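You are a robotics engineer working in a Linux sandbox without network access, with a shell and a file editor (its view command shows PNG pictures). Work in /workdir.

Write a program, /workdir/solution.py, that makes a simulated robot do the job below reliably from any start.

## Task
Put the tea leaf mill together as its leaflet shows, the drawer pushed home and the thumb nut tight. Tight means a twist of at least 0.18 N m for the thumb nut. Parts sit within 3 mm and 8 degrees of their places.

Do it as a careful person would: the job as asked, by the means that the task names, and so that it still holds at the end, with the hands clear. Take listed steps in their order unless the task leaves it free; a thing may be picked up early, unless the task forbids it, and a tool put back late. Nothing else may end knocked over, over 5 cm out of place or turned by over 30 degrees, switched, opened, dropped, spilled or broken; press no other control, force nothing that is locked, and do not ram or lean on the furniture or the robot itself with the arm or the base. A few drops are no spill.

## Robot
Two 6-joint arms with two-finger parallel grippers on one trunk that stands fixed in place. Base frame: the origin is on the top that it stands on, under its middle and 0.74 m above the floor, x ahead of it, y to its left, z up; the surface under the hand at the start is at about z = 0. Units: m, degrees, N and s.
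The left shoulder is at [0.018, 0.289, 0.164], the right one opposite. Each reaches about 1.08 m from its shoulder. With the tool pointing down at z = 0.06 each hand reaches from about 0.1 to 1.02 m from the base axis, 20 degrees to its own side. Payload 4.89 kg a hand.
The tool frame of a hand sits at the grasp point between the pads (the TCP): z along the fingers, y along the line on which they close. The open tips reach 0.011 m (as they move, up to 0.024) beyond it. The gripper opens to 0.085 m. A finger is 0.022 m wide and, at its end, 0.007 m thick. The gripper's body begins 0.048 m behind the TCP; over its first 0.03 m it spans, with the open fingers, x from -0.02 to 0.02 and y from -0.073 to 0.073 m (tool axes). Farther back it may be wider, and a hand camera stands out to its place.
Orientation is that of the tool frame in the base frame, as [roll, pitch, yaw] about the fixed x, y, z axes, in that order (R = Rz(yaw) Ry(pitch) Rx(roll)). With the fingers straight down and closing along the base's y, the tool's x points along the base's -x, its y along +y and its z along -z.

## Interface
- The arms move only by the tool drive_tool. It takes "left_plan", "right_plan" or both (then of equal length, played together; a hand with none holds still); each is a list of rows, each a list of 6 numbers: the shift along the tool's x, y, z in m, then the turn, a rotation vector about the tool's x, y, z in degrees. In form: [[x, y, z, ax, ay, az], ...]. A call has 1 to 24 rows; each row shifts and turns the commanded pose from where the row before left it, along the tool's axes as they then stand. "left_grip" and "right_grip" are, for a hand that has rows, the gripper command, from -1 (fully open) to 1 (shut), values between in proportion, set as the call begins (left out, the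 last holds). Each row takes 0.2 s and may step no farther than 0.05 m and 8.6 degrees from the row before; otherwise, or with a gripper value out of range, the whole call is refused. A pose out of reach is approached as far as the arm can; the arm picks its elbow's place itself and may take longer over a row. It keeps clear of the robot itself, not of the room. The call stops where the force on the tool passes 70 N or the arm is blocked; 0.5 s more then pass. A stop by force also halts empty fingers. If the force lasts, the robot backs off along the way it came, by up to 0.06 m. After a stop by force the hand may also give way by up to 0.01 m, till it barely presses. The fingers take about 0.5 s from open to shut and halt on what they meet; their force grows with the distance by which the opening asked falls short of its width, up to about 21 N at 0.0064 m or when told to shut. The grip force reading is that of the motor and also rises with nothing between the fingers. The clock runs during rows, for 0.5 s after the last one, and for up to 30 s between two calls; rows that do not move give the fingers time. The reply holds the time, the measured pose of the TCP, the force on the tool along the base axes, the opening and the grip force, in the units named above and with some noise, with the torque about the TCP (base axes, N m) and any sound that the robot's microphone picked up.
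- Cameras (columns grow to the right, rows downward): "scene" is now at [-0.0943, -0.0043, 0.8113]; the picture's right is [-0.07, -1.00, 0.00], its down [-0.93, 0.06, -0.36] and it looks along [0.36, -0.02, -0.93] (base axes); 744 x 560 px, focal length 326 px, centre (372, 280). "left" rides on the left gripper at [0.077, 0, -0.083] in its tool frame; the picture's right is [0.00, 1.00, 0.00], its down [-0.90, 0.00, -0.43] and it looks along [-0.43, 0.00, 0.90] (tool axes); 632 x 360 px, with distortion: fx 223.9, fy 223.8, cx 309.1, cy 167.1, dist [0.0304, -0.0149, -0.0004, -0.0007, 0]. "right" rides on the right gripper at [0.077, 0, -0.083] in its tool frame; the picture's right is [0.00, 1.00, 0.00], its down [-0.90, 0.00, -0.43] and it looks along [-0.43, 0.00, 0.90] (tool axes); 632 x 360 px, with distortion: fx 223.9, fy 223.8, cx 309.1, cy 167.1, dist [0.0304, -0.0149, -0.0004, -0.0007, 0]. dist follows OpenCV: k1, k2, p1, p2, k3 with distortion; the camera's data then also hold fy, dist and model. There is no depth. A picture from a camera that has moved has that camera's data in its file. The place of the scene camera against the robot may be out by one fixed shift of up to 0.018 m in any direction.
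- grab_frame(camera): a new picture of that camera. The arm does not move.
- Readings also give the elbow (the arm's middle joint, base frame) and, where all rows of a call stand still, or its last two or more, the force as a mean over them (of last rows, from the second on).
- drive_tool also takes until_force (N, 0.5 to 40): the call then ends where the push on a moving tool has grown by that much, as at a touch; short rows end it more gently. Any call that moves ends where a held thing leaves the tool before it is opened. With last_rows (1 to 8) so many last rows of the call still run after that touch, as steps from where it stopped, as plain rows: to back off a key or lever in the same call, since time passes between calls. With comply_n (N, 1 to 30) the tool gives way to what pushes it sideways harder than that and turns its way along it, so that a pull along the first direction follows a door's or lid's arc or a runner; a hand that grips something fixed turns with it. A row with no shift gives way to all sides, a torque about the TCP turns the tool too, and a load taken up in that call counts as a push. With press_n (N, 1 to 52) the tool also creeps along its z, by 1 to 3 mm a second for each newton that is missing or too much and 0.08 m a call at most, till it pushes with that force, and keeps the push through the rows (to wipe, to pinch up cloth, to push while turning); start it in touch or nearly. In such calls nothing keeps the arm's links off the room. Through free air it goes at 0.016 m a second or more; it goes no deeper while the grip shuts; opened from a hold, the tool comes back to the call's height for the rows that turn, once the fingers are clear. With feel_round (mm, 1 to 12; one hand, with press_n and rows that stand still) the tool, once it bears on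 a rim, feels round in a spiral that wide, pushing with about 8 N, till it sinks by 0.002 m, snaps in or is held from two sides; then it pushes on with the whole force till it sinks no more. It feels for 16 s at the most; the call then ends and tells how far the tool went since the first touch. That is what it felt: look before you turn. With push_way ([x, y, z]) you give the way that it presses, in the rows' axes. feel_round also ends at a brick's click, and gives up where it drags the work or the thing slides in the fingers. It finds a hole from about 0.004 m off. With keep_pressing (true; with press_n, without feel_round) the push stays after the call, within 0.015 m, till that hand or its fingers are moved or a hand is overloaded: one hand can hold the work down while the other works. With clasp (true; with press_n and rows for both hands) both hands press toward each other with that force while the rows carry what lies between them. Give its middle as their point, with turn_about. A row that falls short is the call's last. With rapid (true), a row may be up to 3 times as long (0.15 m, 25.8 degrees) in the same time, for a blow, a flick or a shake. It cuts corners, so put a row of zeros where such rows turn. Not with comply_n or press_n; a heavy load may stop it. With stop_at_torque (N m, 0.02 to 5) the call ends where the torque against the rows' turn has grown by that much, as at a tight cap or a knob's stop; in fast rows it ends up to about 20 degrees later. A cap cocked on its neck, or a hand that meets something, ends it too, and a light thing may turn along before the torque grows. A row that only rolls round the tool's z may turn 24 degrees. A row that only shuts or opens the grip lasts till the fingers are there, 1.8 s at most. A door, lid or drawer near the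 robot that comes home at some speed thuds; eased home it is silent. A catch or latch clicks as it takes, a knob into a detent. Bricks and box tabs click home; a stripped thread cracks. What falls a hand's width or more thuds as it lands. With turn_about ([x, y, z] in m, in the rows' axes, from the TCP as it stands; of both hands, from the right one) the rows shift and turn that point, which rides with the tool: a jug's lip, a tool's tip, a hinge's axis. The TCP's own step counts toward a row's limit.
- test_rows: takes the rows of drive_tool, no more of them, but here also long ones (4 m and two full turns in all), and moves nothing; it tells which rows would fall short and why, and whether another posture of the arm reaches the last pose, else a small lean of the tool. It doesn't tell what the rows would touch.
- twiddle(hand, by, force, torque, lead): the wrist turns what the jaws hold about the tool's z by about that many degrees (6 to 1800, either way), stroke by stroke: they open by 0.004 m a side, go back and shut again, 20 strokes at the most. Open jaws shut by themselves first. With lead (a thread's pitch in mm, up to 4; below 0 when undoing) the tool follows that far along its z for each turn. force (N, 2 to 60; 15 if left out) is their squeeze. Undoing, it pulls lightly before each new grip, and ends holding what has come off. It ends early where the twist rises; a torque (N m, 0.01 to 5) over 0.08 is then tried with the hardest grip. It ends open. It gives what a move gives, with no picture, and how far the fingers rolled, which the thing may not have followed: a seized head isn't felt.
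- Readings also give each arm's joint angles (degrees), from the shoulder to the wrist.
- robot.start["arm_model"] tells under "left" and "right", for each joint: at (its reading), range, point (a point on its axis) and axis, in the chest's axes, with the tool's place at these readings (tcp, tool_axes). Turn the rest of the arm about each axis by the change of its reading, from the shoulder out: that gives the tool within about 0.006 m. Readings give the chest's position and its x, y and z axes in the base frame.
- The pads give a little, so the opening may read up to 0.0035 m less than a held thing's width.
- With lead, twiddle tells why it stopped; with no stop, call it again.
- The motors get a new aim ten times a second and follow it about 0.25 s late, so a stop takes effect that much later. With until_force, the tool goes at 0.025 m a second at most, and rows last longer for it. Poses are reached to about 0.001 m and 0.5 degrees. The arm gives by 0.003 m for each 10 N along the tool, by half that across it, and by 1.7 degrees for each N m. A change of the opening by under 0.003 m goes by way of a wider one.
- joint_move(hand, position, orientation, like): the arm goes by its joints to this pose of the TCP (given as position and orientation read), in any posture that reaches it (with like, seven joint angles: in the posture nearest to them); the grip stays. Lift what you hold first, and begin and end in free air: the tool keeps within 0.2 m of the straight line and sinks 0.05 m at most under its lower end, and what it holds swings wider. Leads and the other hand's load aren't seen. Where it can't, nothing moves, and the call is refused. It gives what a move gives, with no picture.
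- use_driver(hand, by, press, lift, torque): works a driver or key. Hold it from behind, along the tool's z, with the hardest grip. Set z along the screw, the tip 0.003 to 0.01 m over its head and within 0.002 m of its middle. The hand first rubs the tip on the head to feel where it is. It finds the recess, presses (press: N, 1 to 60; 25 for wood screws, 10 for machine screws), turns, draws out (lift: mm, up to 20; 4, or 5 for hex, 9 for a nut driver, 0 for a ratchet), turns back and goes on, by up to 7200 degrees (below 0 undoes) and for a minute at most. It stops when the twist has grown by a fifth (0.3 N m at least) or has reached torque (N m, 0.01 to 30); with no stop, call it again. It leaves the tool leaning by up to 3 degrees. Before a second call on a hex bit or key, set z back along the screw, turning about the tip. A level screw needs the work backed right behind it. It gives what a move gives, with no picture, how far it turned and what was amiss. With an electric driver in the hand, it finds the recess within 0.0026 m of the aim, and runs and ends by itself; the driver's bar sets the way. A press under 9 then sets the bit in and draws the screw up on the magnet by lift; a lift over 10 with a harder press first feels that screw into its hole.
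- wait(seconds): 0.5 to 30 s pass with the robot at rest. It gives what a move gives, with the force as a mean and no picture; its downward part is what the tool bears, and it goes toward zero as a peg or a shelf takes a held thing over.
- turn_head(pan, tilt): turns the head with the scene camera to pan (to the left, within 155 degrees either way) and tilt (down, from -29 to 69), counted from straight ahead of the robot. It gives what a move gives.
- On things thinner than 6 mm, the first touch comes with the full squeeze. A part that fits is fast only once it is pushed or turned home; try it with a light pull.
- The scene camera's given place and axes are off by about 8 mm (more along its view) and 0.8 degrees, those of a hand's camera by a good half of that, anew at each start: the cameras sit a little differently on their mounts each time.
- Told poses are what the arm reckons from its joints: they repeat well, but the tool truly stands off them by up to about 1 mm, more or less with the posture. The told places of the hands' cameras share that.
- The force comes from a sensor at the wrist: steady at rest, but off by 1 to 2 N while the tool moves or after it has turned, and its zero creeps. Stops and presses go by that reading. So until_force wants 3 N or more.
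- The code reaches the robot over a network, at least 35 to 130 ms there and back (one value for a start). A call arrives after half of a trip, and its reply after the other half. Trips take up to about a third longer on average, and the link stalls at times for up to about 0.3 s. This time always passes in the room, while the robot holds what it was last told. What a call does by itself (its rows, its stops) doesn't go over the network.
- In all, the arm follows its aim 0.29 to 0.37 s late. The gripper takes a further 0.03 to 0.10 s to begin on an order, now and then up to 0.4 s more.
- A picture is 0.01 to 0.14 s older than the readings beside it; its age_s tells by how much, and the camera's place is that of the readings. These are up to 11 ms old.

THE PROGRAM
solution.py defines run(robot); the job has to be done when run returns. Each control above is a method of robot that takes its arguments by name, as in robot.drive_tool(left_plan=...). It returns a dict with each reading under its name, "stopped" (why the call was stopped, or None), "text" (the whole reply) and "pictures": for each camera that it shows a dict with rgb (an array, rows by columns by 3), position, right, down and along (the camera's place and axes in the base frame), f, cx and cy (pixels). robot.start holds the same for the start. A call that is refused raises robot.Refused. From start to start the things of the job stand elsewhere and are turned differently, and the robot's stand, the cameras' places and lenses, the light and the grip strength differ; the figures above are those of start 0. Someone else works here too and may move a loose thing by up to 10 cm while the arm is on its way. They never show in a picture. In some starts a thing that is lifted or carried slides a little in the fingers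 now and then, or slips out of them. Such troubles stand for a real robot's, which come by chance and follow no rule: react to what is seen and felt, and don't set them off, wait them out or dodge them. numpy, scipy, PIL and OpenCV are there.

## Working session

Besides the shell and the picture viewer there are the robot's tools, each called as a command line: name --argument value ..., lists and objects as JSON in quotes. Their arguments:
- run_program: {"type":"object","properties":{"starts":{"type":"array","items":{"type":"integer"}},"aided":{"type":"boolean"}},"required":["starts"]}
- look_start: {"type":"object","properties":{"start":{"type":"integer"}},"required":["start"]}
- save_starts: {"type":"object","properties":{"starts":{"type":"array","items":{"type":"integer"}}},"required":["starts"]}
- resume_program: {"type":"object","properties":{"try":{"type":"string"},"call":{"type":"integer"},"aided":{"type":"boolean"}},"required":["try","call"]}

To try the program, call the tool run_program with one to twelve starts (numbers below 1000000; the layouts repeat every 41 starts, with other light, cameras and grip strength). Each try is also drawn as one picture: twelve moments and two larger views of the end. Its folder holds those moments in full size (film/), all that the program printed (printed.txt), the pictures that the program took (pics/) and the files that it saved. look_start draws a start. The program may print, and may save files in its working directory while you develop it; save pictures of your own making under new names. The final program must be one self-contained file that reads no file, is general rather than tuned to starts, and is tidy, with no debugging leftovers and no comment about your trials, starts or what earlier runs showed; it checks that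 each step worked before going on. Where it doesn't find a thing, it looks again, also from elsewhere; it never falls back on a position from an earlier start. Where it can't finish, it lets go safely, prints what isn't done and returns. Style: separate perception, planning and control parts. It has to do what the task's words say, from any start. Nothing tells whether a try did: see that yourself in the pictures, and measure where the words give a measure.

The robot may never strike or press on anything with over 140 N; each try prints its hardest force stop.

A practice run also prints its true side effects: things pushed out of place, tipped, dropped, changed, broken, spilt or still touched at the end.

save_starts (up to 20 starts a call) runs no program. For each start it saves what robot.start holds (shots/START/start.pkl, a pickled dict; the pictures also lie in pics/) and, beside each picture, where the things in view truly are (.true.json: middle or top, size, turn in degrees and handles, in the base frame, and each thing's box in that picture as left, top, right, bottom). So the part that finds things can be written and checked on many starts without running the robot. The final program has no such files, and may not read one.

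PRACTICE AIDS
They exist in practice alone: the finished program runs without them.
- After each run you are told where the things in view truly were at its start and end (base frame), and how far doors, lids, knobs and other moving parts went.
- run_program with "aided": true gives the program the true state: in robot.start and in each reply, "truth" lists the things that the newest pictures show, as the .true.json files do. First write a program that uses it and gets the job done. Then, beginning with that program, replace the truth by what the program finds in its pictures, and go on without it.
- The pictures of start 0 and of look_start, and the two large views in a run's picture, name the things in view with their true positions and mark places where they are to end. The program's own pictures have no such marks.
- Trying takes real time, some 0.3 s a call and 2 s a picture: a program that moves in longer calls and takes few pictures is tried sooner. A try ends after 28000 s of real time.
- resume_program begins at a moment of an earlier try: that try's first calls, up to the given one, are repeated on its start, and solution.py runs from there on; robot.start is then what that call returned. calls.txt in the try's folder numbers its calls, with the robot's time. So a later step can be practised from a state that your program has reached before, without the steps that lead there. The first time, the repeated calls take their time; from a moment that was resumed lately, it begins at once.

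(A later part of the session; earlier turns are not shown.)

```bash
cd /workdir && wc -l src/*.py && cat src/a_geometry.py src/b_parts.py
```

```text
  166 src/a_geometry.py
  218 src/b_parts.py
  488 src/c_perception.py
  605 src/d_planning.py
  234 src/e_control.py
  280 src/f_job.py
 1991 total
import itertools
from dataclasses import dataclass, field, replace
from functools import cache, cached_property

import cv2
import numpy as np
from scipy.sparse.csgraph import dijkstra
from scipy.spatial.transform import Rotation

# =============================================================================
# Geometry: frames and shapes
# =============================================================================

UP = np.array([0.0, 0.0, 1.0])


def first(options):
    """The first option that is not None, or None."""
    return next((option for option in options if option is not None), None)


def unit(v):
    return v / np.maximum(np.linalg.norm(v, axis=-1, keepdims=True), 1e-12)


def wrap(degrees):
    return (degrees + 180.0) % 360.0 - 180.0


def heading(degrees):
    """The level unit vector at this azimuth."""
    a = np.radians(degrees)
    return np.stack([np.cos(a), np.sin(a), np.zeros_like(a)], axis=-1)


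def azimuth(v):
    return np.degrees(np.arctan2(v[..., 1], v[..., 0]))


class Frame:
    """A rigid transform: a position and axes (the columns of R)."""

    def __init__(self, p=(0.0, 0.0, 0.0), R=None):
        self.p = np.array(p, float)
        self.R = np.eye(3) if R is None else np.array(R, float)

    @staticmethod
    def upright(x, y, z=0.0, yaw=0.0):
        return Frame((x, y, z), Rotation.from_euler("z", yaw, degrees=True).as_matrix())

    @staticmethod
    def twist(v):
        """From a shift (m) and a rotation vector (rad)."""
        return Frame(v[:3], cv2.Rodrigues(np.array(v[3:], float))[0])

    def __mul__(self, other):
        return Frame(self.p + self.R @ other.p, self.R @ other.R)

    def __call__(self, points):
        return np.asarray(points) @ self.R.T + self.p

    def local(self, points):
        return (np.asarray(points) - self.p) @ self.R

    def inverse(self):
        return Frame(-self.p @ self.R, self.R.T)

    @property
    def yaw(self):
        return float(azimuth(self.R[:, 0]))

    @property
    def lean(self):
        return float(np.degrees(np.arccos(np.clip(self.R[2, 2], -1.0, 1.0))))


class Shape:
    """A closed triangle mesh with a material on each face."""

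    CREASE = np.cos(np.radians(35.0))

    def __init__(self, vertices, faces, materials, pieces=None):
        self.vertices = np.array(vertices, float)
        self.pieces = pieces or [self.vertices]  # the corners of each of the solids that it is made of
        self.faces = np.array(faces, int)
        self.materials = np.array(materials)
        a, b, c = self.vertices[self.faces].transpose(1, 0, 2)
        cross = np.cross(b - a, c - a)
        self.areas = np.linalg.norm(cross, axis=1) / 2
        self.normals = unit(cross)
        owner = {(f[i], f[(i + 1) % 3]): n for n, f in enumerate(self.faces.tolist()) for i in range(3)}
        edges = np.array([(i, j, n, owner[j, i]) for (i, j), n in owner.items() if i < j])
        bend = np.sum(self.normals[edges[:, 2]] * self.normals[edges[:, 3]], axis=1)
        edges, bend = edges[bend < 0.99999], bend[bend < 0.99999]
        self.edge_ends, self.edge_faces = edges[:, :2], edges[:, 2:]
        self.creased = bend < self.CREASE

    def __add__(self, other):
        return Shape(np.vstack([self.vertices, other.vertices]),
                     np.vstack([self.faces, other.faces + len(self.vertices)]),
                     np.concatenate([self.materials, other.materials]), self.pieces + other.pieces)

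    def at(self, frame):
        return Shape(frame(self.vertices), self.faces, self.materials, [frame(piece) for piece in self.pieces])

    @cached_property
    def samples(self):
        """Points spread evenly over the outside, with their normals times the area of each, and their materials."""
        count = 500
        face = np.searchsorted(np.cumsum(self.areas), (np.arange(count) + 0.5) / count * self.areas.sum())
        shares = np.random.default_rng(0).dirichlet((1, 1, 1), count)
        points = np.einsum("nk,nkj->nj", shares, self.vertices[self.faces[face]])
        outside = np.zeros(count, bool)
        for eye in unit(np.array([*itertools.product((-1, 1), (-1, 1), (-2, 2)), UP, -UP])):
            facing = self.normals[face] @ eye > 0
            outside |= facing & ~hidden(points - eye, self.vertices[self.faces] - eye)
        face = face[outside]
        return points[outside], self.normals[face] * self.areas.sum() / count, self.materials[face]


def hidden(points, triangles):
    """Which points lie behind a triangle, as seen from the origin."""
    a, b, c = triangles.transpose(1, 0, 2)
    normals = np.cross(b - a, c - a)
    offsets = np.sum(normals * a, axis=1)
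    a, b, c, normals, offsets = (v[offsets < 0] for v in (a, b, c, normals, offsets))
    rays = unit(points)
    inside = (rays @ np.cross(a, b).T <= 0) & (rays @ np.cross(b, c).T <= 0) & (rays @ np.cross(c, a).T <= 0)
    depth = offsets / np.minimum(rays @ normals.T, -1e-15)
    return (inside & (depth < np.linalg.norm(points, axis=1)[:, None] - 0.0008)).any(axis=1)


def sweep(loops, material, hollow):
    """Joins loops of equal length: up the outside, then (if hollow) down the inside."""
    loops = np.array(loops, float)
    count, n = loops.shape[:2]
    faces = []
    for k in range(count if hollow else count - 1):
        low, high = k * n, (k + 1) % count * n
        for i in range(n):
            j = (i + 1) % n
            faces += [(low + i, low + j, high + j), (low + i, high + j, high + i)]
    if not hollow:
        top = (count - 1) * n
        for i in range(1, n - 1):
            faces += [(0, i + 1, i), (top, top + i, top + i + 1)]
    return Shape(loops.reshape(-1, 3) / 1000, faces, [material] * len(faces))


def lathe(material, profile, hollow=True, sides=32):
    """A body of revolution from (radius, height) pairs in mm."""
    rim = heading(np.arange(sides) * 360.0 / sides)
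    return sweep([rim * r + UP * z for r, z in profile], material, hollow)


def rectangle(x0, x1, y0, y1, z):
    return [(x0, y0, z), (x1, y0, z), (x1, y1, z), (x0, y1, z)]


def block(material, x0, x1, y0, y1, z0, z1):
    """A box with these bounds in mm."""
    return sweep([rectangle(x0, x1, y0, y1, z0), rectangle(x0, x1, y0, y1, z1)], material, False)


def square(half, z):
    return rectangle(-half, half, -half, half, z)


# =============================================================================
# The things of the job (lengths of shapes in mm, all others in m)
# =============================================================================


@dataclass(frozen=True)
class Hold:
    """A way to take an upright part between the pads."""

    point: tuple  # in the part's frame: what the pads meet on, and the lowest that they may reach
    width: float
    tilts: tuple  # of the tool, the best first
    yaws: tuple = ()  # of the tool against the part; none where any will do


@dataclass(frozen=True, eq=False)
class Thing:
    """Its frame lies in its foot, with z up as it stands in the finished mill."""

    name: str
    shape: Shape
    round: bool = False
    likeness: int = 1  # how many times in a turn it looks much the same
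    seat: tuple = ()  # its place in the mill's frame
    preset: float = 0.0  # how far round it is put on, for the nut to drag it back
    release: float = 0.0  # how far over its seat the fingers let go of it
    holds: tuple = ()  # to fit it
    spare_holds: tuple = ()  # only to fetch it from an awkward place

    @cached_property
    def bounds(self):
        return self.shape.vertices.min(axis=0), self.shape.vertices.max(axis=0)

    @property
    def height(self):
        return float(self.bounds[1][2])

    @property
    def middle(self):
        return (self.bounds[0] + self.bounds[1]) / 2

    @cached_property
    def radius(self):
        return float(np.linalg.norm((self.shape.vertices - self.middle)[:, :2], axis=1).max())


FACING_FRONT = Rotation.from_euler("x", 90, degrees=True).as_matrix()
ANY_TILT = (0, -32, -50)

# The drawer's slot opens toward the mill's -y; the crank is to point along its +x.
MILL = Thing(
    "leaf mill base",
    block("iron", -65.4, 65.4, -65.4, 65.4, 0, 11.2)
    + block("walnut", -52.7, -29.3, -52.7, 52.7, 11.2, 50.4)
    + block("walnut", 29.3, 52.7, -52.7, 52.7, 11.2, 50.4)
    + block("walnut", -29.3, 29.3, 31, 52.6, 11.2, 50.4)
    + block("walnut", -55.3, 55.3, -55.3, 55.3, 50.4, 75)
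    + lathe("brass", [(32.7, 75), (32.7, 80.9), (25.8, 80.9), (25.8, 75)], sides=48)
    + lathe("steel", [(5, 75), (5, 147.5)], hollow=False, sides=16)
    + block("steel", -3.5, 3.5, -3.5, 3.5, 147.5, 158)
    + lathe("steel", [(2.3, 158), (2.3, 170)], hollow=False, sides=16),
    likeness=4, holds=(Hold((0, 0, 0.112), 0.010, (0,)),))
SPINDLE_TIP, THREAD_LEAD = 0.170, 0.00125
KNOB_HOME = -0.0705  # along the mill's y: the end of the drawer's knob

DRAWER = Thing(
    "powder drawer",
    sweep([rectangle(-27.9, 27.9, -40.3, 34.5, 0), rectangle(-27.9, 27.9, -40.3, 34.5, 34),
           rectangle(-24.7, 24.7, -36.8, 31.8, 34), rectangle(-24.7, 24.7, -36.8, 31.8, 3.1)], "beech", False)
    + (sweep([rectangle(-25.9, 25.9, -14.9, 14.9, -40.5), rectangle(-27.9, 27.9, -17, 17, -34.5)], "beech", False)
       + lathe("brass", [(3.7, 40.3), (3.7, 48.1), (7.8, 48.5), (7.8, 58.7), (5.9, 60.8)], False, 16)
       ).at(Frame((0, 0, 0.017), FACING_FRONT)),
    likeness=2, seat=(0, -0.010, 0.014),
    holds=(Hold((0, -0.025, 0.008), 0.056, (-32, -42), (-90,)),),
    spare_holds=(*(Hold((0, y, 0.008), 0.056, ANY_TILT, (-90, 90)) for y in (-0.02, 0, 0.02)),
                 *(Hold((0, y, 0.014), 0.004, (0, -20), (0, 180)) for y in (-0.038, 0.038)),
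                 *(Hold((x, 0, 0.014), 0.004, (0, -32), (-90, 90)) for x in (-0.026, 0.026))))
CONE = Thing(
    "burr cone",
    lathe("ceramic", [(16, 0), (16.1, 9.3), (10.1, 26), (5.2, 26), (5.2, 0)]),
    round=True, seat=(0, 0, 0.075), release=0.0075,
    holds=(Hold((0, 0, 0.002), 0.032, (-32, -42)),),
    spare_holds=(Hold((0, 0, 0.002), 0.032, ANY_TILT),))
RING = Thing(
    "burr ring",
    lathe("iron", [(23.7, 0), (23.7, 20), (19.7, 20), (19.7, 0)]),
    round=True, seat=(0, 0, 0.075),
    holds=(Hold((0, 0, 0.008), 0.048, (-32, -42)),),
    spare_holds=(Hold((0, 0, 0.004), 0.048, ANY_TILT),))
HOPPER = Thing(
    "copper hopper",
    lathe("copper", [(27.6, 0), (27, 19), (28.4, 44), (29.2, 50), (27, 50), (25.4, 19), (24.8, 0)]),
    round=True, seat=(0, 0, 0.081),
    holds=(Hold((0, 0, 0.028), 0.058, (0,)), Hold((0, 0, 0.025), 0.058, (-32,))),
    spare_holds=(Hold((0, 0, 0.025), 0.058, ANY_TILT),))
LID = Thing(
    "hopper lid",
    lathe("iron", [(23.5, 0), (23.5, 6), (29, 6), (29, 10), (11.4, 11.8), (11.4, 22.8), (5.2, 22.8), (5.2, 0)]),
    round=True, seat=(0, 0, 0.125),
    holds=(Hold((0, 0, 0.014), 0.023, (0, -32)),),
    spare_holds=(Hold((0, 0, 0.014), 0.023, ANY_TILT),))
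CRANK = Thing(
    "mill crank",
    sweep([square(9.6, 0), square(9.6, 10.8), square(4.3, 10.8), square(4.3, 0)], "steel", True)
    + block("steel", 9.6, 76, -5.5, 5.5, 1, 4.2)
    + lathe("walnut", [(7.8, 6), (10.6, 15.7), (10.6, 30), (8, 35)], False, 16).at(Frame((0.072, 0, 0))),
    seat=(0, 0, 0.147), preset=2.5,
    holds=(Hold((0, 0, 0.002), 0.020, (0,), (0, 180)), Hold((0, 0, 0.002), 0.020, (-25,), (180,))),
    spare_holds=(Hold((0, 0, 0.002), 0.020, ANY_TILT, (180,)), Hold((0.072, 0, 0.014), 0.021, ANY_TILT)))
NUT = Thing(
    "thumb nut",
    lathe("brass", [(7, 0), (7, 4), (14, 4), (14, 13.4), (13.1, 15), (3, 15), (3, 0)]),
    round=True, seat=(0, 0, 0.158), release=0.007,
    holds=(Hold((0, 0, 0.005), 0.028, (0,)),),
    spare_holds=(Hold((0, 0, 0.003), 0.028, ANY_TILT),))

STEPS = (DRAWER, CONE, RING, HOPPER, LID, CRANK, NUT)  # in the leaflet's order

# The leaflet leans back from its foot line: x points behind it, y along the line.
LEAFLET_HALF_WIDTH, LEAFLET_TOP, LEAFLET_LEAN, LEAFLET_DEPTH = 0.21, 0.265, 0.134, 0.193
LEAFLET_FACE, LEAFLET_BACK = (sweep([rectangle(x, x + 1, -210, 210, 0), rectangle(134, 135, -210, 210, 265)], "paper", False)
                              for x in (0, 192))
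LEAFLET = Thing("leaflet", LEAFLET_FACE + LEAFLET_BACK)

FULL_OPENING = 0.085


def tip_reach(opening):
    """How far the finger tips reach beyond the TCP."""
    return float(np.interp(opening, [0.0, 0.018, 0.030, 0.042, 0.055, 0.068, 0.085],
                           [0.0240, 0.0242, 0.0235, 0.0222, 0.0200, 0.0166, 0.0109]))


@cache
def mill_shape(fitted):
    return sum((part.shape.at(Frame(part.seat)) for part in fitted), MILL.shape)


@dataclass
class Load:
    """A part in a hand. Its frames are given in the tool frame."""

    part: Thing
    hold: Hold
    taken: Frame  # how it sat in the hand when the fingers shut
    for_fitting: bool = True  # else it is to be set down again
    looked: Frame = None  # how it then seemed to sit, to the camera
    slip: Frame = Frame()  # how it has moved since
    misses: int = 0  # how often it has failed to go in

    @property
    def spoilt(self):
        """Whether it had better be set down and taken anew."""
        change = self.pads.inverse() * self.slip * self.pads
        return self.misses > 1 or change.p[2] < -0.008 or change.lean > 12

    @property
    def in_tool(self):
        return self.slip * self.taken

    @property
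    def pads(self):
        """Where the pads bear on it, with y from pad to pad and z along the part's own."""
        up = unit(self.in_tool.R[:, 2] * (1, 0, 1))
        return Frame((0, 0, tip_reach(self.hold.width) - 0.008), np.column_stack([np.cross((0, 1, 0), up), (0, 1, 0), up]))


class Setback(Exception):
    """A step did not go as planned."""


def expect(condition, otherwise):
    if not condition:
        raise Setback(otherwise)
    return condition


class Places(dict):
    """By thing: where it stands or lies by itself."""

    def __missing__(self, thing):
        raise Setback(f"the {thing.name} is not where it was")


@dataclass
class World:
    """What is known of the room. Places are frames in the robot's base frame."""

    wall: float = 0.52  # y of the wall along the table's left edge; at the least, just beyond the left arm's foot
    table: np.ndarray = None  # its least and its greatest x and y
    places: Places = field(default_factory=Places)
    last_seen: dict = field(default_factory=dict)  # the same, also for things that have gone from there
    loads: dict = field(default_factory=dict)  # side: what that hand holds
    fitted: tuple = ()
    front_known: bool = False  # till then, the mill's place may be out by quarter turns
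    caution: float = 0.0  # how much wider a berth than usual the arms give each other and the mast

    @property
    def floor(self):
        """The height above which a hand is clear of all that may be moved, or is not found yet."""
        return 0.19 if LEAFLET in self.places else 0.3

    def loose(self, thing):
        return thing not in self.fitted and all(load.part is not thing for load in self.loads.values())

    def put(self, thing, place):
        self.places[thing] = self.last_seen[thing] = place

    def shape(self, thing):
        return mill_shape(self.fitted) if thing is MILL else thing.shape

    def seat(self, part):
        return self.places[MILL] * Frame.upright(*part.seat, part.preset)

    def everything(self):
        return {**self.places, **{part: self.seat(part) for part in self.fitted if MILL in self.places}}
```

```bash
cd /workdir && cat src/c_perception.py
```

```text
# =============================================================================
# Perception
# =============================================================================


# How each material differs from the table: hue and its spread (degrees), usual saturation, range of brightness (logs).
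MATERIALS = {
    "paper": (-12, 30, 0.10, -0.9, 1.0),
    "ceramic": (-22, 25, 0.11, -0.5, 1.0),
    "steel": (-45, 30, 0.13, -0.9, 1.5),
    "iron": (-55, 30, 0.12, -2.2, -0.2),
    "walnut": (16, 22, 0.40, -1.8, 0.1),
    "beech": (45, 14, 0.42, -1.3, 0.4),
    "copper": (38, 20, 0.60, -2.3, 0.3),
    "brass": (63, 14, 0.55, -1.2, 1.0),
}


def ramp(values, zero, one):
    return np.clip((values - zero) / (one - zero), 0, 1)


def finger_hulls(opening):
    """Convex point sets that cover what a hand's camera sees of its own gripper, in the tool frame."""
    half, tip = opening / 2, tip_reach(opening)
    hulls = [list(itertools.product((-0.032, 0.032), (-0.04, 0.04), (-0.052, -0.1)))]
    for s, (depth, outline) in itertools.product((-1, 1), (
            (0.0115, [(half + y, tip - z) for y in (0, 0.008) for z in (0, 0.038)]),
            (0.014, [(half + y, tip - z) for y, z in ((0.004, 0.018), (0.012, 0.018), (0, 0.04),
                                                      (-0.004, 0.056), (0.022, 0.05))]),
            (0.02, [(half, tip - 0.045), (half + 0.022, tip - 0.046), (0.05 + 0.27 * opening, -0.075),
                    (0.012, -0.06), (0.02, -0.09)]))):
        hulls.append([(x, s * y, z) for x in (-depth, depth) for y, z in outline])
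    return hulls


def camera_frame(picture):
    axes = np.column_stack([picture["right"], picture["down"], picture["along"]])
    return Frame(picture["position"], Rotation.from_matrix(axes).as_matrix())


class View:
    """A picture of a hand's camera, freed of distortion.

    It is given the hand's frame and opening, the camera's told place on it, and the capsules of the other links.
    """

    def __init__(self, picture, hand, opening, camera, capsules, offset=None):
        self.focal = np.array([picture["f"], picture.get("fy", picture["f"])], float)
        self.centre = np.array([picture["cx"], picture["cy"]], float)
        self.size = np.array(picture["rgb"].shape[1::-1])
        lens = np.array([[self.focal[0], 0, self.centre[0]], [0, self.focal[1], self.centre[1]], [0, 0, 1]])
        maps = cv2.initUndistortRectifyMap(lens, np.array(picture.get("dist", np.zeros(5)), float), None, lens,
                                           tuple(self.size), cv2.CV_32FC1)
        self.rgb = cv2.remap(np.float32(picture["rgb"]), *maps, cv2.INTER_CUBIC,
                             borderMode=cv2.BORDER_REPLICATE).clip(0, 255)
        self.framed = (np.dstack(maps) > 1).all(axis=2) & (np.dstack(maps) < self.size - 2).all(axis=2)
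        self.hand, self.opening, self.told, self.capsules = hand, opening, hand * camera, capsules
        self.aim(offset)

    def aim(self, offset):
        """Sets how the camera truly sits against its told place (None: not known yet), and what the robot hides."""
        self.frame = self.told * (offset or Frame())
        self.calibrated = offset is not None
        fingers = np.zeros(self.size[::-1], np.uint8)
        for hull in finger_hulls(self.opening):
            self.cover(fingers, self.hand(hull))
        spare = 5 if offset else 31
        blocked = cv2.dilate(fingers, np.ones((spare, spare), np.uint8)) > 0
        balls = np.vstack([np.c_[np.linspace(a, b, n), np.full(n, radius + 0.004)] for a, b, radius in self.capsules
                           for n in [2 + int(2 * np.linalg.norm(b - a) / radius)]])
        centres = balls[:, :3] - self.frame.p
        tangent = np.sqrt(np.maximum(np.sum(centres**2, axis=1) - balls[:, 3]**2, 1e-6))
        links = (self.rays @ centres.T > tangent).any(axis=2)
        self.open = self.framed & ~blocked & ~self.enlarged(links)

    @property
    def rays(self):
        """The directions of a coarse grid of pixels, in the base frame."""
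        grid = np.dstack(np.meshgrid(*(np.arange(1.5, n, 4) for n in self.size)))
        return unit(np.dstack([(grid - self.centre) / self.focal, np.ones(grid.shape[:2])])) @ self.frame.R.T

    def enlarged(self, coarse):
        return cv2.resize(np.float32(coarse), tuple(self.size)) > 0.25

    def pixels(self, seen):
        """Of points in the camera's frame."""
        return seen[..., :2] / np.maximum(seen[..., 2:], 0.01) * self.focal + self.centre

    def project(self, points):
        return self.pixels(self.frame.local(points))

    def blur(self, point):
        """How far out it may be in telling where on the table this point is, for the camera's unsteady aim."""
        sight = self.frame.p - point
        return 0.004 * np.linalg.norm(sight) ** 3 / max(sight[2], 0.01) ** 2

    def cover(self, mask, points):
        """Fills the convex outline of the points."""
        cv2.fillConvexPoly(mask, cv2.convexHull(np.int32(self.project(points).round())), 1)

    def lookup(self, image, pixels):
        """The image's values at these pixels; zero beyond its border."""
        columns, rows = np.moveaxis(np.int32(pixels + 0.5), -1, 0)
        return image[rows.clip(0, self.size[1] - 1), columns.clip(0, self.size[0] - 1)] * (
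            (pixels > 0) & (pixels < self.size - 1)).all(axis=-1)

    @cached_property
    def grain(self):
        """The usual step in the root of the colour across a line where there is no edge."""
        smooth = cv2.blur(np.sqrt(self.rgb + 8), (3, 1))
        return float(np.median(np.linalg.norm(smooth[2:] - smooth[:-2], axis=2)[self.open[1:-1]]))

    def on_level(self, z):
        """Where the rays of the coarse grid meet this level; far away for those that do not."""
        rays = self.rays
        return self.frame.p + rays * (self.frame.p[2] - z) / np.maximum(-rays[..., 2:], 1e-3)

    @cached_property
    def colours(self):
        """Hue, saturation and brightness, as they differ from those of the table, which is the greenest large area."""
        red, green, blue = np.moveaxis(np.log(cv2.GaussianBlur(self.rgb, (0, 0), 0.9) + 5), 2, 0)
        logs = np.dstack([red - green, green - blue, (red + green + blue) / 3])
        ground = self.on_level(0)
        likely = self.open[2::4, 2::4] & (np.abs(ground[..., :2] - (0.33, 0)) < (0.4, 0.5)).all(axis=2)
        spots = logs[2::4, 2::4][likely if likely.sum() > 200 else self.open[2::4, 2::4]]
        spots = spots[spots[:, 2] >= np.percentile(spots[:, 2], 90) - 1.0]
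        tries = spots[::len(spots) // 150 + 1]
        alike = np.linalg.norm(tries[:, None, :2] - spots[:, :2], axis=2) < 0.03
        large = alike.sum(axis=1) >= 0.3 * alike.sum(axis=1).max()
        table = np.median(spots[alike[large][tries[large, 0].argmin()]], axis=0)
        for _ in range(3):
            table = np.median(spots[np.linalg.norm(spots[:, :2] - table[:2], axis=1) < 0.03], axis=0)
        logs -= table
        return azimuth(logs), np.hypot(logs[..., 0], logs[..., 1]), logs[..., 2]

    @cached_property
    def evidence(self):
        """By material, for each pixel: 1 where it looks like that, -1 like the table, -0.2 like neither."""
        hue, saturation, brightness = map(np.float32, self.colours)
        maps = {}
        for material, (own_hue, spread, usual, darkest, lightest) in MATERIALS.items():
            like = (ramp(np.abs(wrap(hue - own_hue)), 1.3 * spread, 0.6 * spread)
                    * ramp(saturation, 0.15 * usual, 0.45 * usual) * ramp(saturation, 3 * usual, 2 * usual)
                    * ramp(brightness, darkest - 0.25, darkest) * ramp(brightness, lightest + 0.25, lightest))
            maps[material] = ramp(saturation, 0.025, 0.055) * (0.8 + 1.2 * like) - 1
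        return maps

    def table_bounds(self):
        """The least and the greatest x and y of the table that it shows."""
        _, saturation, brightness = self.colours
        table = np.uint8((saturation < 0.035) & (brightness > -0.8) & self.open)
        table = cv2.morphologyEx(table, cv2.MORPH_OPEN, np.ones((9, 9), np.uint8))[2::4, 2::4]
        _, labels, sizes, _ = cv2.connectedComponentsWithStats(table)
        points = self.on_level(0)[labels == 1 + sizes[1:, cv2.CC_STAT_AREA].argmax()]
        return np.percentile(points[:, :2], (0.1, 99.9), axis=0)


def outline(view, body, hiders, spacing=2.5):
    """Points on the visible edges of a body, in its own frame, and the edges' normals in the picture."""
    shape, seen = body.shape, view.frame.inverse() * body.place
    corners = seen(shape.vertices)
    facing = (np.sum((shape.normals @ seen.R.T) * corners[shape.faces[:, 0]], axis=1) < 0)[shape.edge_faces]
    ends = shape.edge_ends[(facing[:, 0] != facing[:, 1]) | facing.all(axis=1) & shape.creased]
    spans = np.diff(view.pixels(corners[ends]), axis=1)[:, 0]
    lengths = np.minimum(np.linalg.norm(spans, axis=1), 400)
    marks = np.arange(spacing / 2, lengths.sum(), spacing)
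    edge = np.searchsorted(np.cumsum(lengths), marks)
    share = ((np.cumsum(lengths)[edge] - marks) / lengths[edge])[:, None]
    points = shape.vertices[ends[edge, 0]] * share + shape.vertices[ends[edge, 1]] * (1 - share)
    normals = unit(spans[edge]) @ [[0, 1], [-1, 0]]
    pixels = view.pixels(seen(points))
    shown = (seen(points)[:, 2] > 0.03) & view.lookup(view.open, pixels + 2 * normals) & view.lookup(
        view.open, pixels - 2 * normals)
    for hider in hiders:
        corners = view.frame.local(hider.place(hider.shape.vertices))
        box = view.pixels(corners)
        near = shown & (pixels >= box.min(axis=0)).all(axis=1) & (pixels <= box.max(axis=0)).all(axis=1)
        if near.any():
            shown[near] = ~hidden(seen(points[near]), corners[hider.shape.faces])
    return points[shown], normals[shown]


def edges_near(view, pixels, normals, reach):
    """Looks along each normal for an edge: its offset in pixels, and its strength against the picture's grain."""
    offsets = np.arange(-reach - 1.25, reach + 1.3, 0.25)
    line = pixels[:, None] + offsets[:, None] * normals[:, None]
    along = (normals @ [[0, -1], [1, 0]])[:, None]
    profile = sum(cv2.remap(view.rgb, np.float32(line + k * along), None, cv2.INTER_CUBIC) for k in (-1, 0, 1)) / 3
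    noise = 2 * np.sqrt(profile.mean(axis=(1, 2)) + 8) * (view.grain + 0.04)
    step = np.linalg.norm(profile[:, 8:] - profile[:, :-8], axis=2) / noise[:, None]
    before, peak, after, offsets = step[:, :-2], step[:, 1:-1], step[:, 2:], offsets[5:-5]
    score = np.minimum(peak, 15) * np.exp(-(offsets / reach) ** 2) * ((peak > before) & (peak >= after))
    best = np.arange(len(score)), score.argmax(axis=1)
    bend = np.minimum(before[best] - 2 * peak[best] + after[best], -1e-6)
    found = score[best] > 0
    return (offsets[best[1]] + 0.125 * (before[best] - after[best]) / bend) * found, peak[best] * found


@dataclass
class Body:
    """A shape at a place. Its slack gives the likely errors: along its axes in mm, then about them in degrees."""

    shape: Shape
    place: Frame
    slack: tuple = (0, 0, 0, 0, 0, 0)
    support: float = 0.0  # the share of its visible outline that was found on edges
    points: int = 0  # how many points of its outline were visible
    colour: float = 0.0  # the mean evidence of the pixels that it covers
    share: float = 0.0  # how much of it can be seen

    @property
    def quality(self):
        return self.colour * self.support**2 * min(self.share / 0.5, 1) * (self.points >= 15)


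def fit_edges(views, bodies, others=(), reach=0.006, mount_slack=(0,) * 6, view_slack=(0,) * 6):
    """Moves the bodies till their outlines lie on the pictures' edges; the others only hide them.

    The camera's mount, and its place in each view, may give as well. Returns the bodies and the mount's change.
    """
    slacks = [body.slack for body in bodies] + [mount_slack] + [view_slack] * len(views)
    spread = (np.maximum(slacks, 1e-4) * np.repeat([0.001, np.pi / 180], 3)).ravel()
    change = np.zeros((len(slacks), 6))
    frames, mount = [view.frame for view in views], len(bodies)
    for narrowing in (1, 0.7, 0.45, 0.3, 0.15, 0.05, 0, 0):
        moved = [replace(body, place=body.place * Frame.twist(step), support=0.0, points=0)
                 for body, step in zip(bodies, change)]
        rows, misses, weights = [np.zeros((0, len(spread)))], [np.zeros(0)], [np.zeros(0)]
        for (v, view), (b, body) in itertools.product(enumerate(views, mount + 1), enumerate(moved)):
            view.frame = frames[v - mount - 1] * Frame.twist(change[mount] + change[v])
            points, normals = outline(view, body, [*moved, *others])
            if len(points) < 10:
                continue
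            seen = view.frame.local(body.place(points))
            span = np.clip(round(4 * narrowing * reach * view.focal[0] / np.median(seen[:, 2])) / 4, 1.5, 25)
            offsets, strengths = edges_near(view, view.pixels(seen), normals, span)
            pull = normals * view.focal / seen[:, 2:]
            pull = np.c_[pull, -np.sum(pull * seen[:, :2], axis=1) / seen[:, 2]]
            own = pull @ view.frame.R.T @ body.place.R
            row = np.zeros((len(points), len(slacks), 6))
            row[:, b] = np.c_[own, np.cross(points, own)]
            row[:, mount] = row[:, v] = -np.c_[pull, np.cross(seen, pull)]
            rows.append(row.reshape(len(points), -1) * spread / span)
            misses.append(offsets / span)
            weights.append(np.clip((strengths - 2) / 6, 0, 1))
            body.support += np.sum((strengths > 2.5) & (np.abs(offsets) < 1))
            body.points += len(points)
        rows, misses, weights = np.vstack(rows), np.concatenate(misses), np.concatenate(weights)
        step = np.zeros(len(spread))
        for scale in (1.0, 0.7, 0.5, 0.4, 0.4):
            trust = weights / (1 + ((misses - rows @ step) / scale) ** 2) ** 2
            step = np.linalg.solve(rows.T @ (trust[:, None] * rows) + np.eye(len(step)),
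                                   rows.T @ (trust * misses) - change.ravel() / spread)
        change += (step * spread).reshape(-1, 6)
    for view, frame in zip(views, frames):
        view.frame = frame
    return [replace(last, place=body.place * Frame.twist(step), support=last.support / max(last.points, 1))
            for body, last, step in zip(bodies, moved, change)], Frame.twist(change[mount])


def best_place(score, middle, step, reach, yaws):
    """Searches the table round a point, coarse to fine, for the place and yaw with the highest score."""
    turn = yaws[1] - yaws[0] if len(yaws) > 1 else 0
    for _ in range(4):
        grid = np.arange(-reach, reach + 1) * step
        points = middle + np.array(list(itertools.product(grid, grid, [0.0])))
        scores = np.array([score(points, yaw) for yaw in yaws])
        row, column = np.unravel_index(scores.argmax(), scores.shape)
        yaw, middle = yaws[row], points[column]
        step, turn, reach = step / 2.2, turn / 2.2, 2
        yaws = np.unique(yaw + turn * np.arange(-2, 3))
    return Frame.upright(*middle, yaw)


class Search:
    """Looks in one view for things on the table, first by their colours and then by their edges."""

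    GOOD = 0.25  # the least quality of a find

    def __init__(self, view, table, known=()):
        self.view, self.table, self.known = view, table, known
        self.unexplained = view.open.copy()
        for body in known:
            self.unexplained &= ~self.silhouette(body, 1)

    def silhouette(self, body, grown):
        mask = np.zeros(self.unexplained.shape, np.uint8)
        for piece in body.shape.pieces:
            self.view.cover(mask, body.place(piece))
        return cv2.dilate(mask, np.ones((2 * grown + 1,) * 2, np.uint8)) > 0

    def on_table(self, body):
        """Whether the table shows round a body."""
        band = self.silhouette(body, 8) & ~self.silhouette(body, 2) & self.unexplained
        return np.sum(self.view.colours[1][band] < 0.05) > 0.3 * band.sum()

    def cover_sum(self, shape, turn, points, images):
        """For the turned shape at each of the points: the images (by material) summed over it, and its apparent area."""
        samples, areas, materials = shape.samples
        spots = points[:, None] + turn(samples)
        sight = self.view.frame.p - spots
        weights = np.maximum(np.sum(areas @ turn.R.T * sight, axis=2), 0) / np.linalg.norm(sight, axis=2) ** 3
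        pixels = self.view.project(spots)
        values = np.zeros(weights.shape)
        for material in np.unique(materials):
            values[:, materials == material] = self.view.lookup(images[material], pixels[:, materials == material])
        return np.sum(values * self.view.lookup(self.unexplained, pixels) * weights, axis=1), weights.sum(axis=1)

    def colour(self, shape, place):
        """The mean evidence for a shape at a place, and the share of it that can be seen."""
        turn, point = Frame(R=place.R), place.p[None]
        (total,), (area,) = self.cover_sum(shape, turn, point, self.view.evidence)
        (seen,), _ = self.cover_sum(shape, turn, point, dict.fromkeys(MATERIALS, self.unexplained))
        return total / max(seen, 1e-9), seen / area

    def seeds(self, thing, near, count=3):
        """Where the thing's colours gather most."""
        view, ground = self.view, self.view.on_level(thing.middle[2])
        allowed = ((ground[..., :2] > self.table[0]) & (ground[..., :2] < self.table[1])).all(axis=2)
        if near is not None:
            allowed &= np.linalg.norm((ground - near.p)[..., :2], axis=2) < 0.13 + thing.radius
        like = np.max([view.evidence[material] for material in np.unique(thing.shape.materials)], axis=0)
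        like = cv2.resize(np.maximum(like, 0) * self.unexplained, allowed.shape[::-1], interpolation=cv2.INTER_AREA)
        heat = cv2.GaussianBlur(like * allowed, (0, 0), 0.12 * thing.radius * view.focal[0] / view.frame.p[2]) * allowed
        for _ in range(count):
            if heat.max() < 0.05:
                return
            seed = ground[np.unravel_index(heat.argmax(), heat.shape)] * (1, 1, 0)
            heat *= np.linalg.norm((ground - seed)[..., :2], axis=2) > 2 * thing.radius
            yield seed

    def refine(self, shape, place, reach):
        """The body that the edges show near this place."""
        along_view = 0.7 if self.view.calibrated else 6
        (body,), _ = fit_edges([self.view], [Body(shape, place, (10, 10, 0.3, 0, 0, 5))], self.known, reach,
                               view_slack=(0.5, 0.5, along_view, 0.1, 0.1, 0.1))
        body.colour, body.share = self.colour(shape, body.place)
        return body

    def find(self, thing, shape, near=None, yaw=None):
        """The best body for the thing, anywhere or within a shove of the place near; None where it is not seen.

        Of turns that look much the same it takes the one nearest to the yaw, if that is given.
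        """
        centre = Frame(-thing.middle * (1, 1, 0))
        found = []
        for seed in self.seeds(thing, near):
            place = best_place(
                lambda points, turn: self.cover_sum(shape, Frame.upright(0, 0, 0, turn) * centre, points, self.view.evidence)[0],
                seed, thing.radius / 4, 4, [0.0] if thing.round else np.arange(0, 360 / thing.likeness, 15.0)) * centre
            if np.prod(self.colour(shape, place)) > 0.12:
                body = self.refine(shape, place, 0.003 + thing.radius / 12)
                turns = [body.place * Frame.upright(0, 0, 0, turn) for turn in np.arange(0, 360, 360 / thing.likeness)]
                if yaw is None:
                    place = max(turns, key=lambda turned: self.colour(shape, turned)[0])
                else:
                    place = min(turns, key=lambda turned: abs(wrap(turned.yaw - yaw)))
                found.append(self.refine(shape, place, 0.003))
        return max((body for body in found if body.quality > self.GOOD and self.on_table(body)),
                   key=lambda body: body.quality, default=None)


def find_leaflet(views):
    """It stands beyond the parts and faces the robot. Returns its place, or None."""
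    searches = [Search(view, None) for view in views]
    place = best_place(lambda points, yaw: sum(
        search.cover_sum(LEAFLET_FACE, Frame.upright(0, 0, 0, yaw), points, search.view.evidence)[0] for search in searches),
        np.array([0.5, 0, 0]), 0.035, 9, np.arange(-30.0, 31, 10))
    (body,), _ = fit_edges(views, [Body(LEAFLET_FACE, place, (15, 15, 0, 0, 0, 3))], reach=0.015,
                           view_slack=(4, 4, 5, 0.5, 0.5, 0.5))
    colours, shares = np.transpose([search.colour(LEAFLET_FACE, body.place) for search in searches])
    return body.place if colours @ shares > 0.4 * max(shares.sum(), 0.5) else None


SEARCH_ORDER = (MILL, DRAWER, HOPPER, LID, RING, CRANK, CONE, NUT)  # the large and plain ones first


def bodies_of(world, but=()):
    return [Body(world.shape(thing), place) for thing, place in world.places.items() if thing not in but]


def take_in(world, view, held=()):
    """Brings the world up to date with a view, in which the held bodies hide some of it. Returns what it shows."""
    shown = {}
    for thing in filter(world.loose, SEARCH_ORDER):
        search = Search(view, world.table, [*bodies_of(world, but=[thing]), *held])
        shape, believed = world.shape(thing), world.places.get(thing)
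        colour, share = (0, 0) if believed is None else search.colour(shape, believed)
        body = search.refine(shape, believed, 0.004 if view.calibrated else 0.012) if share > 0.2 else None
        if body is None or body.quality < 0.4:
            last = world.last_seen.get(thing)
            other = search.find(thing, shape, believed, last.yaw if thing is MILL and last else None)
            if other and other.quality > (body.quality + 0.05 if body else 0.5 if believed else 0):
                body = other
        if body and body.quality > 0.15:
            shown[thing] = body
            blur = view.blur(body.place(thing.middle))
            if not believed or blur < 0.004 or np.linalg.norm(body.place.p - believed.p) > 1.5 * blur:
                world.put(thing, Frame.upright(*body.place.p[:2], 0, body.place.yaw))
        elif colour < -0.3 and share > 0.4:
            del world.places[thing]
    return shown


def calibrate(world, views):
    """How the camera of these views of the mill truly sits against its told place; None if they do not agree."""
    places = [take_in(world, view).get(MILL) for view in views]
    if not all(places):
        return None
    middle = Frame(np.mean([body.place.p for body in places], axis=0) * (1, 1, 0), world.places[MILL].R)
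    (mill,), mount = fit_edges(views, [Body(world.shape(MILL), middle, (10, 10, 0, 0, 0, 3))], bodies_of(world, but=[MILL]),
                               0.014, mount_slack=(6, 6, 6, 1, 1, 1))
    world.put(MILL, mill.place)
    for reach in (0.005, 0.003):
        things = set()
        for view in views:
            view.aim(mount)
            things.update(take_in(world, view))
        bodies = [Body(world.shape(thing), world.places[thing], (5, 5, 0, 0, 0, 3)) for thing in things & {*world.places}]
        _, change = fit_edges(views, bodies, bodies_of(world, but=things), reach,
                              mount_slack=(4, 4, 4, 0.8, 0.8, 0.8), view_slack=(0.4, 0.4, 0.4, 0.07, 0.07, 0.07))
        mount = mount * change
    for view in views:
        view.aim(mount)
    places = [take_in(world, view).get(MILL) for view in views]
    agree = all(places) and np.ptp([body.place.p for body in places], axis=0).max() < 0.003
    return mount if agree else None


def slot_signs(view, mill):
    """For each quarter turn of the mill: how well the view shows its front, and how unlike its sides the middle is."""
    hue, saturation, brightness = view.colours
    images = saturation * np.cos(np.radians(hue)), saturation * np.sin(np.radians(hue)), brightness
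    signs = np.zeros((4, 2))
    for quarter in range(4):
        place = mill * Frame.upright(0, 0, 0, 90 * quarter)
        sight = view.frame.p - place((0, -0.054, 0.04))
        pixels = view.project(place([[[(x, y, z) for x in xs for z in np.linspace(*zs, 5)]
                                      for xs in (np.linspace(-0.02, 0.02, 6), (-0.046, -0.042, -0.038, 0.038, 0.042, 0.046))]
                                     for y, zs in ((-0.0527, (0.02, 0.04)), (-0.0553, (0.058, 0.067)))]))
        facing = -unit(sight) @ place.R[:, 1]
        if facing > 0.2 and view.lookup(view.open, pixels).all():
            means = np.stack([view.lookup(image, pixels).mean(axis=2) for image in images], axis=-1)
            signs[quarter] = facing / np.linalg.norm(sight), np.linalg.norm(means[:, 0] - means[:, 1], axis=1).sum()
    return signs


def front_of(signs):
    """The quarter turn that brings the mill's frame round to its slot, from the signs of some views; None if unclear."""
    signs = np.array([np.zeros((4, 2)), *signs])
    weights, contrasts = signs[signs[..., 0].argmax(axis=0), np.arange(4)].T
    contrasts = np.where(weights > 0.6, contrasts, 0.3)
    *_, second, best = np.argsort(contrasts)
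    return best if contrasts[best] > contrasts[second] + 0.12 else None


def follow_load(view, load, others):
    """The body of a held part, which may have slid down or swung between the pads; the load is brought up to date.

    Only the change since the first view counts, so the errors of the camera and of the shape drop out.
    """
    def fit(shape, place, slack, reach=0.003):
        return fit_edges([view], [Body(shape, place, slack)], others, reach)[0][0]

    if not load.looked:
        slack = (3, 3, 3, 2, 2, 0 if load.part.round else 1)
        load.looked = view.hand.inverse() * fit(load.part.shape, view.hand * load.in_tool, slack, 0.004).place
    pads = view.hand * load.pads
    shape = load.part.shape.at(load.pads.inverse() * load.slip * load.looked)
    still = fit(shape, pads, (0,) * 6)
    moved = max((fit(shape, pads * Frame.twist((0, 0, -slide, 0, np.radians(swing), 0)), (0.3, 0, 4, 0, 4, 0))
                 for slide, swing in [(0, 0), *itertools.product((0.002, 0.005, 0.009), (0, 4, -4))]),
                key=lambda body: body.support)
    if moved.support > max(still.support + 0.04, 0.6):
        load.slip = view.hand.inverse() * moved.place * load.pads.inverse() * load.slip
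    return Body(load.part.shape, view.hand * load.slip * load.looked, support=max(still.support, moved.support))


def seat_check(view, world, part):
    """The body of a fitted part, free to stand out the way it went in, and its place against its seat."""
    rest = mill_shape(tuple(other for other in world.fitted if other is not part))
    slack = (0.3, 15, 0.3, 0, 0, 0) if part is DRAWER else (0.3, 0.3, 8, 0, 0, 0) if part.round else (0.3, 0.3, 8, 0, 5, 5)
    (mill, body), _ = fit_edges([view], [Body(rest, world.places[MILL], (2, 2, 0, 0, 0, 1)),
                                         Body(part.shape, world.seat(part), slack)], reach=0.005)
    return body, (mill.place * Frame(part.seat)).inverse() * body.place
```

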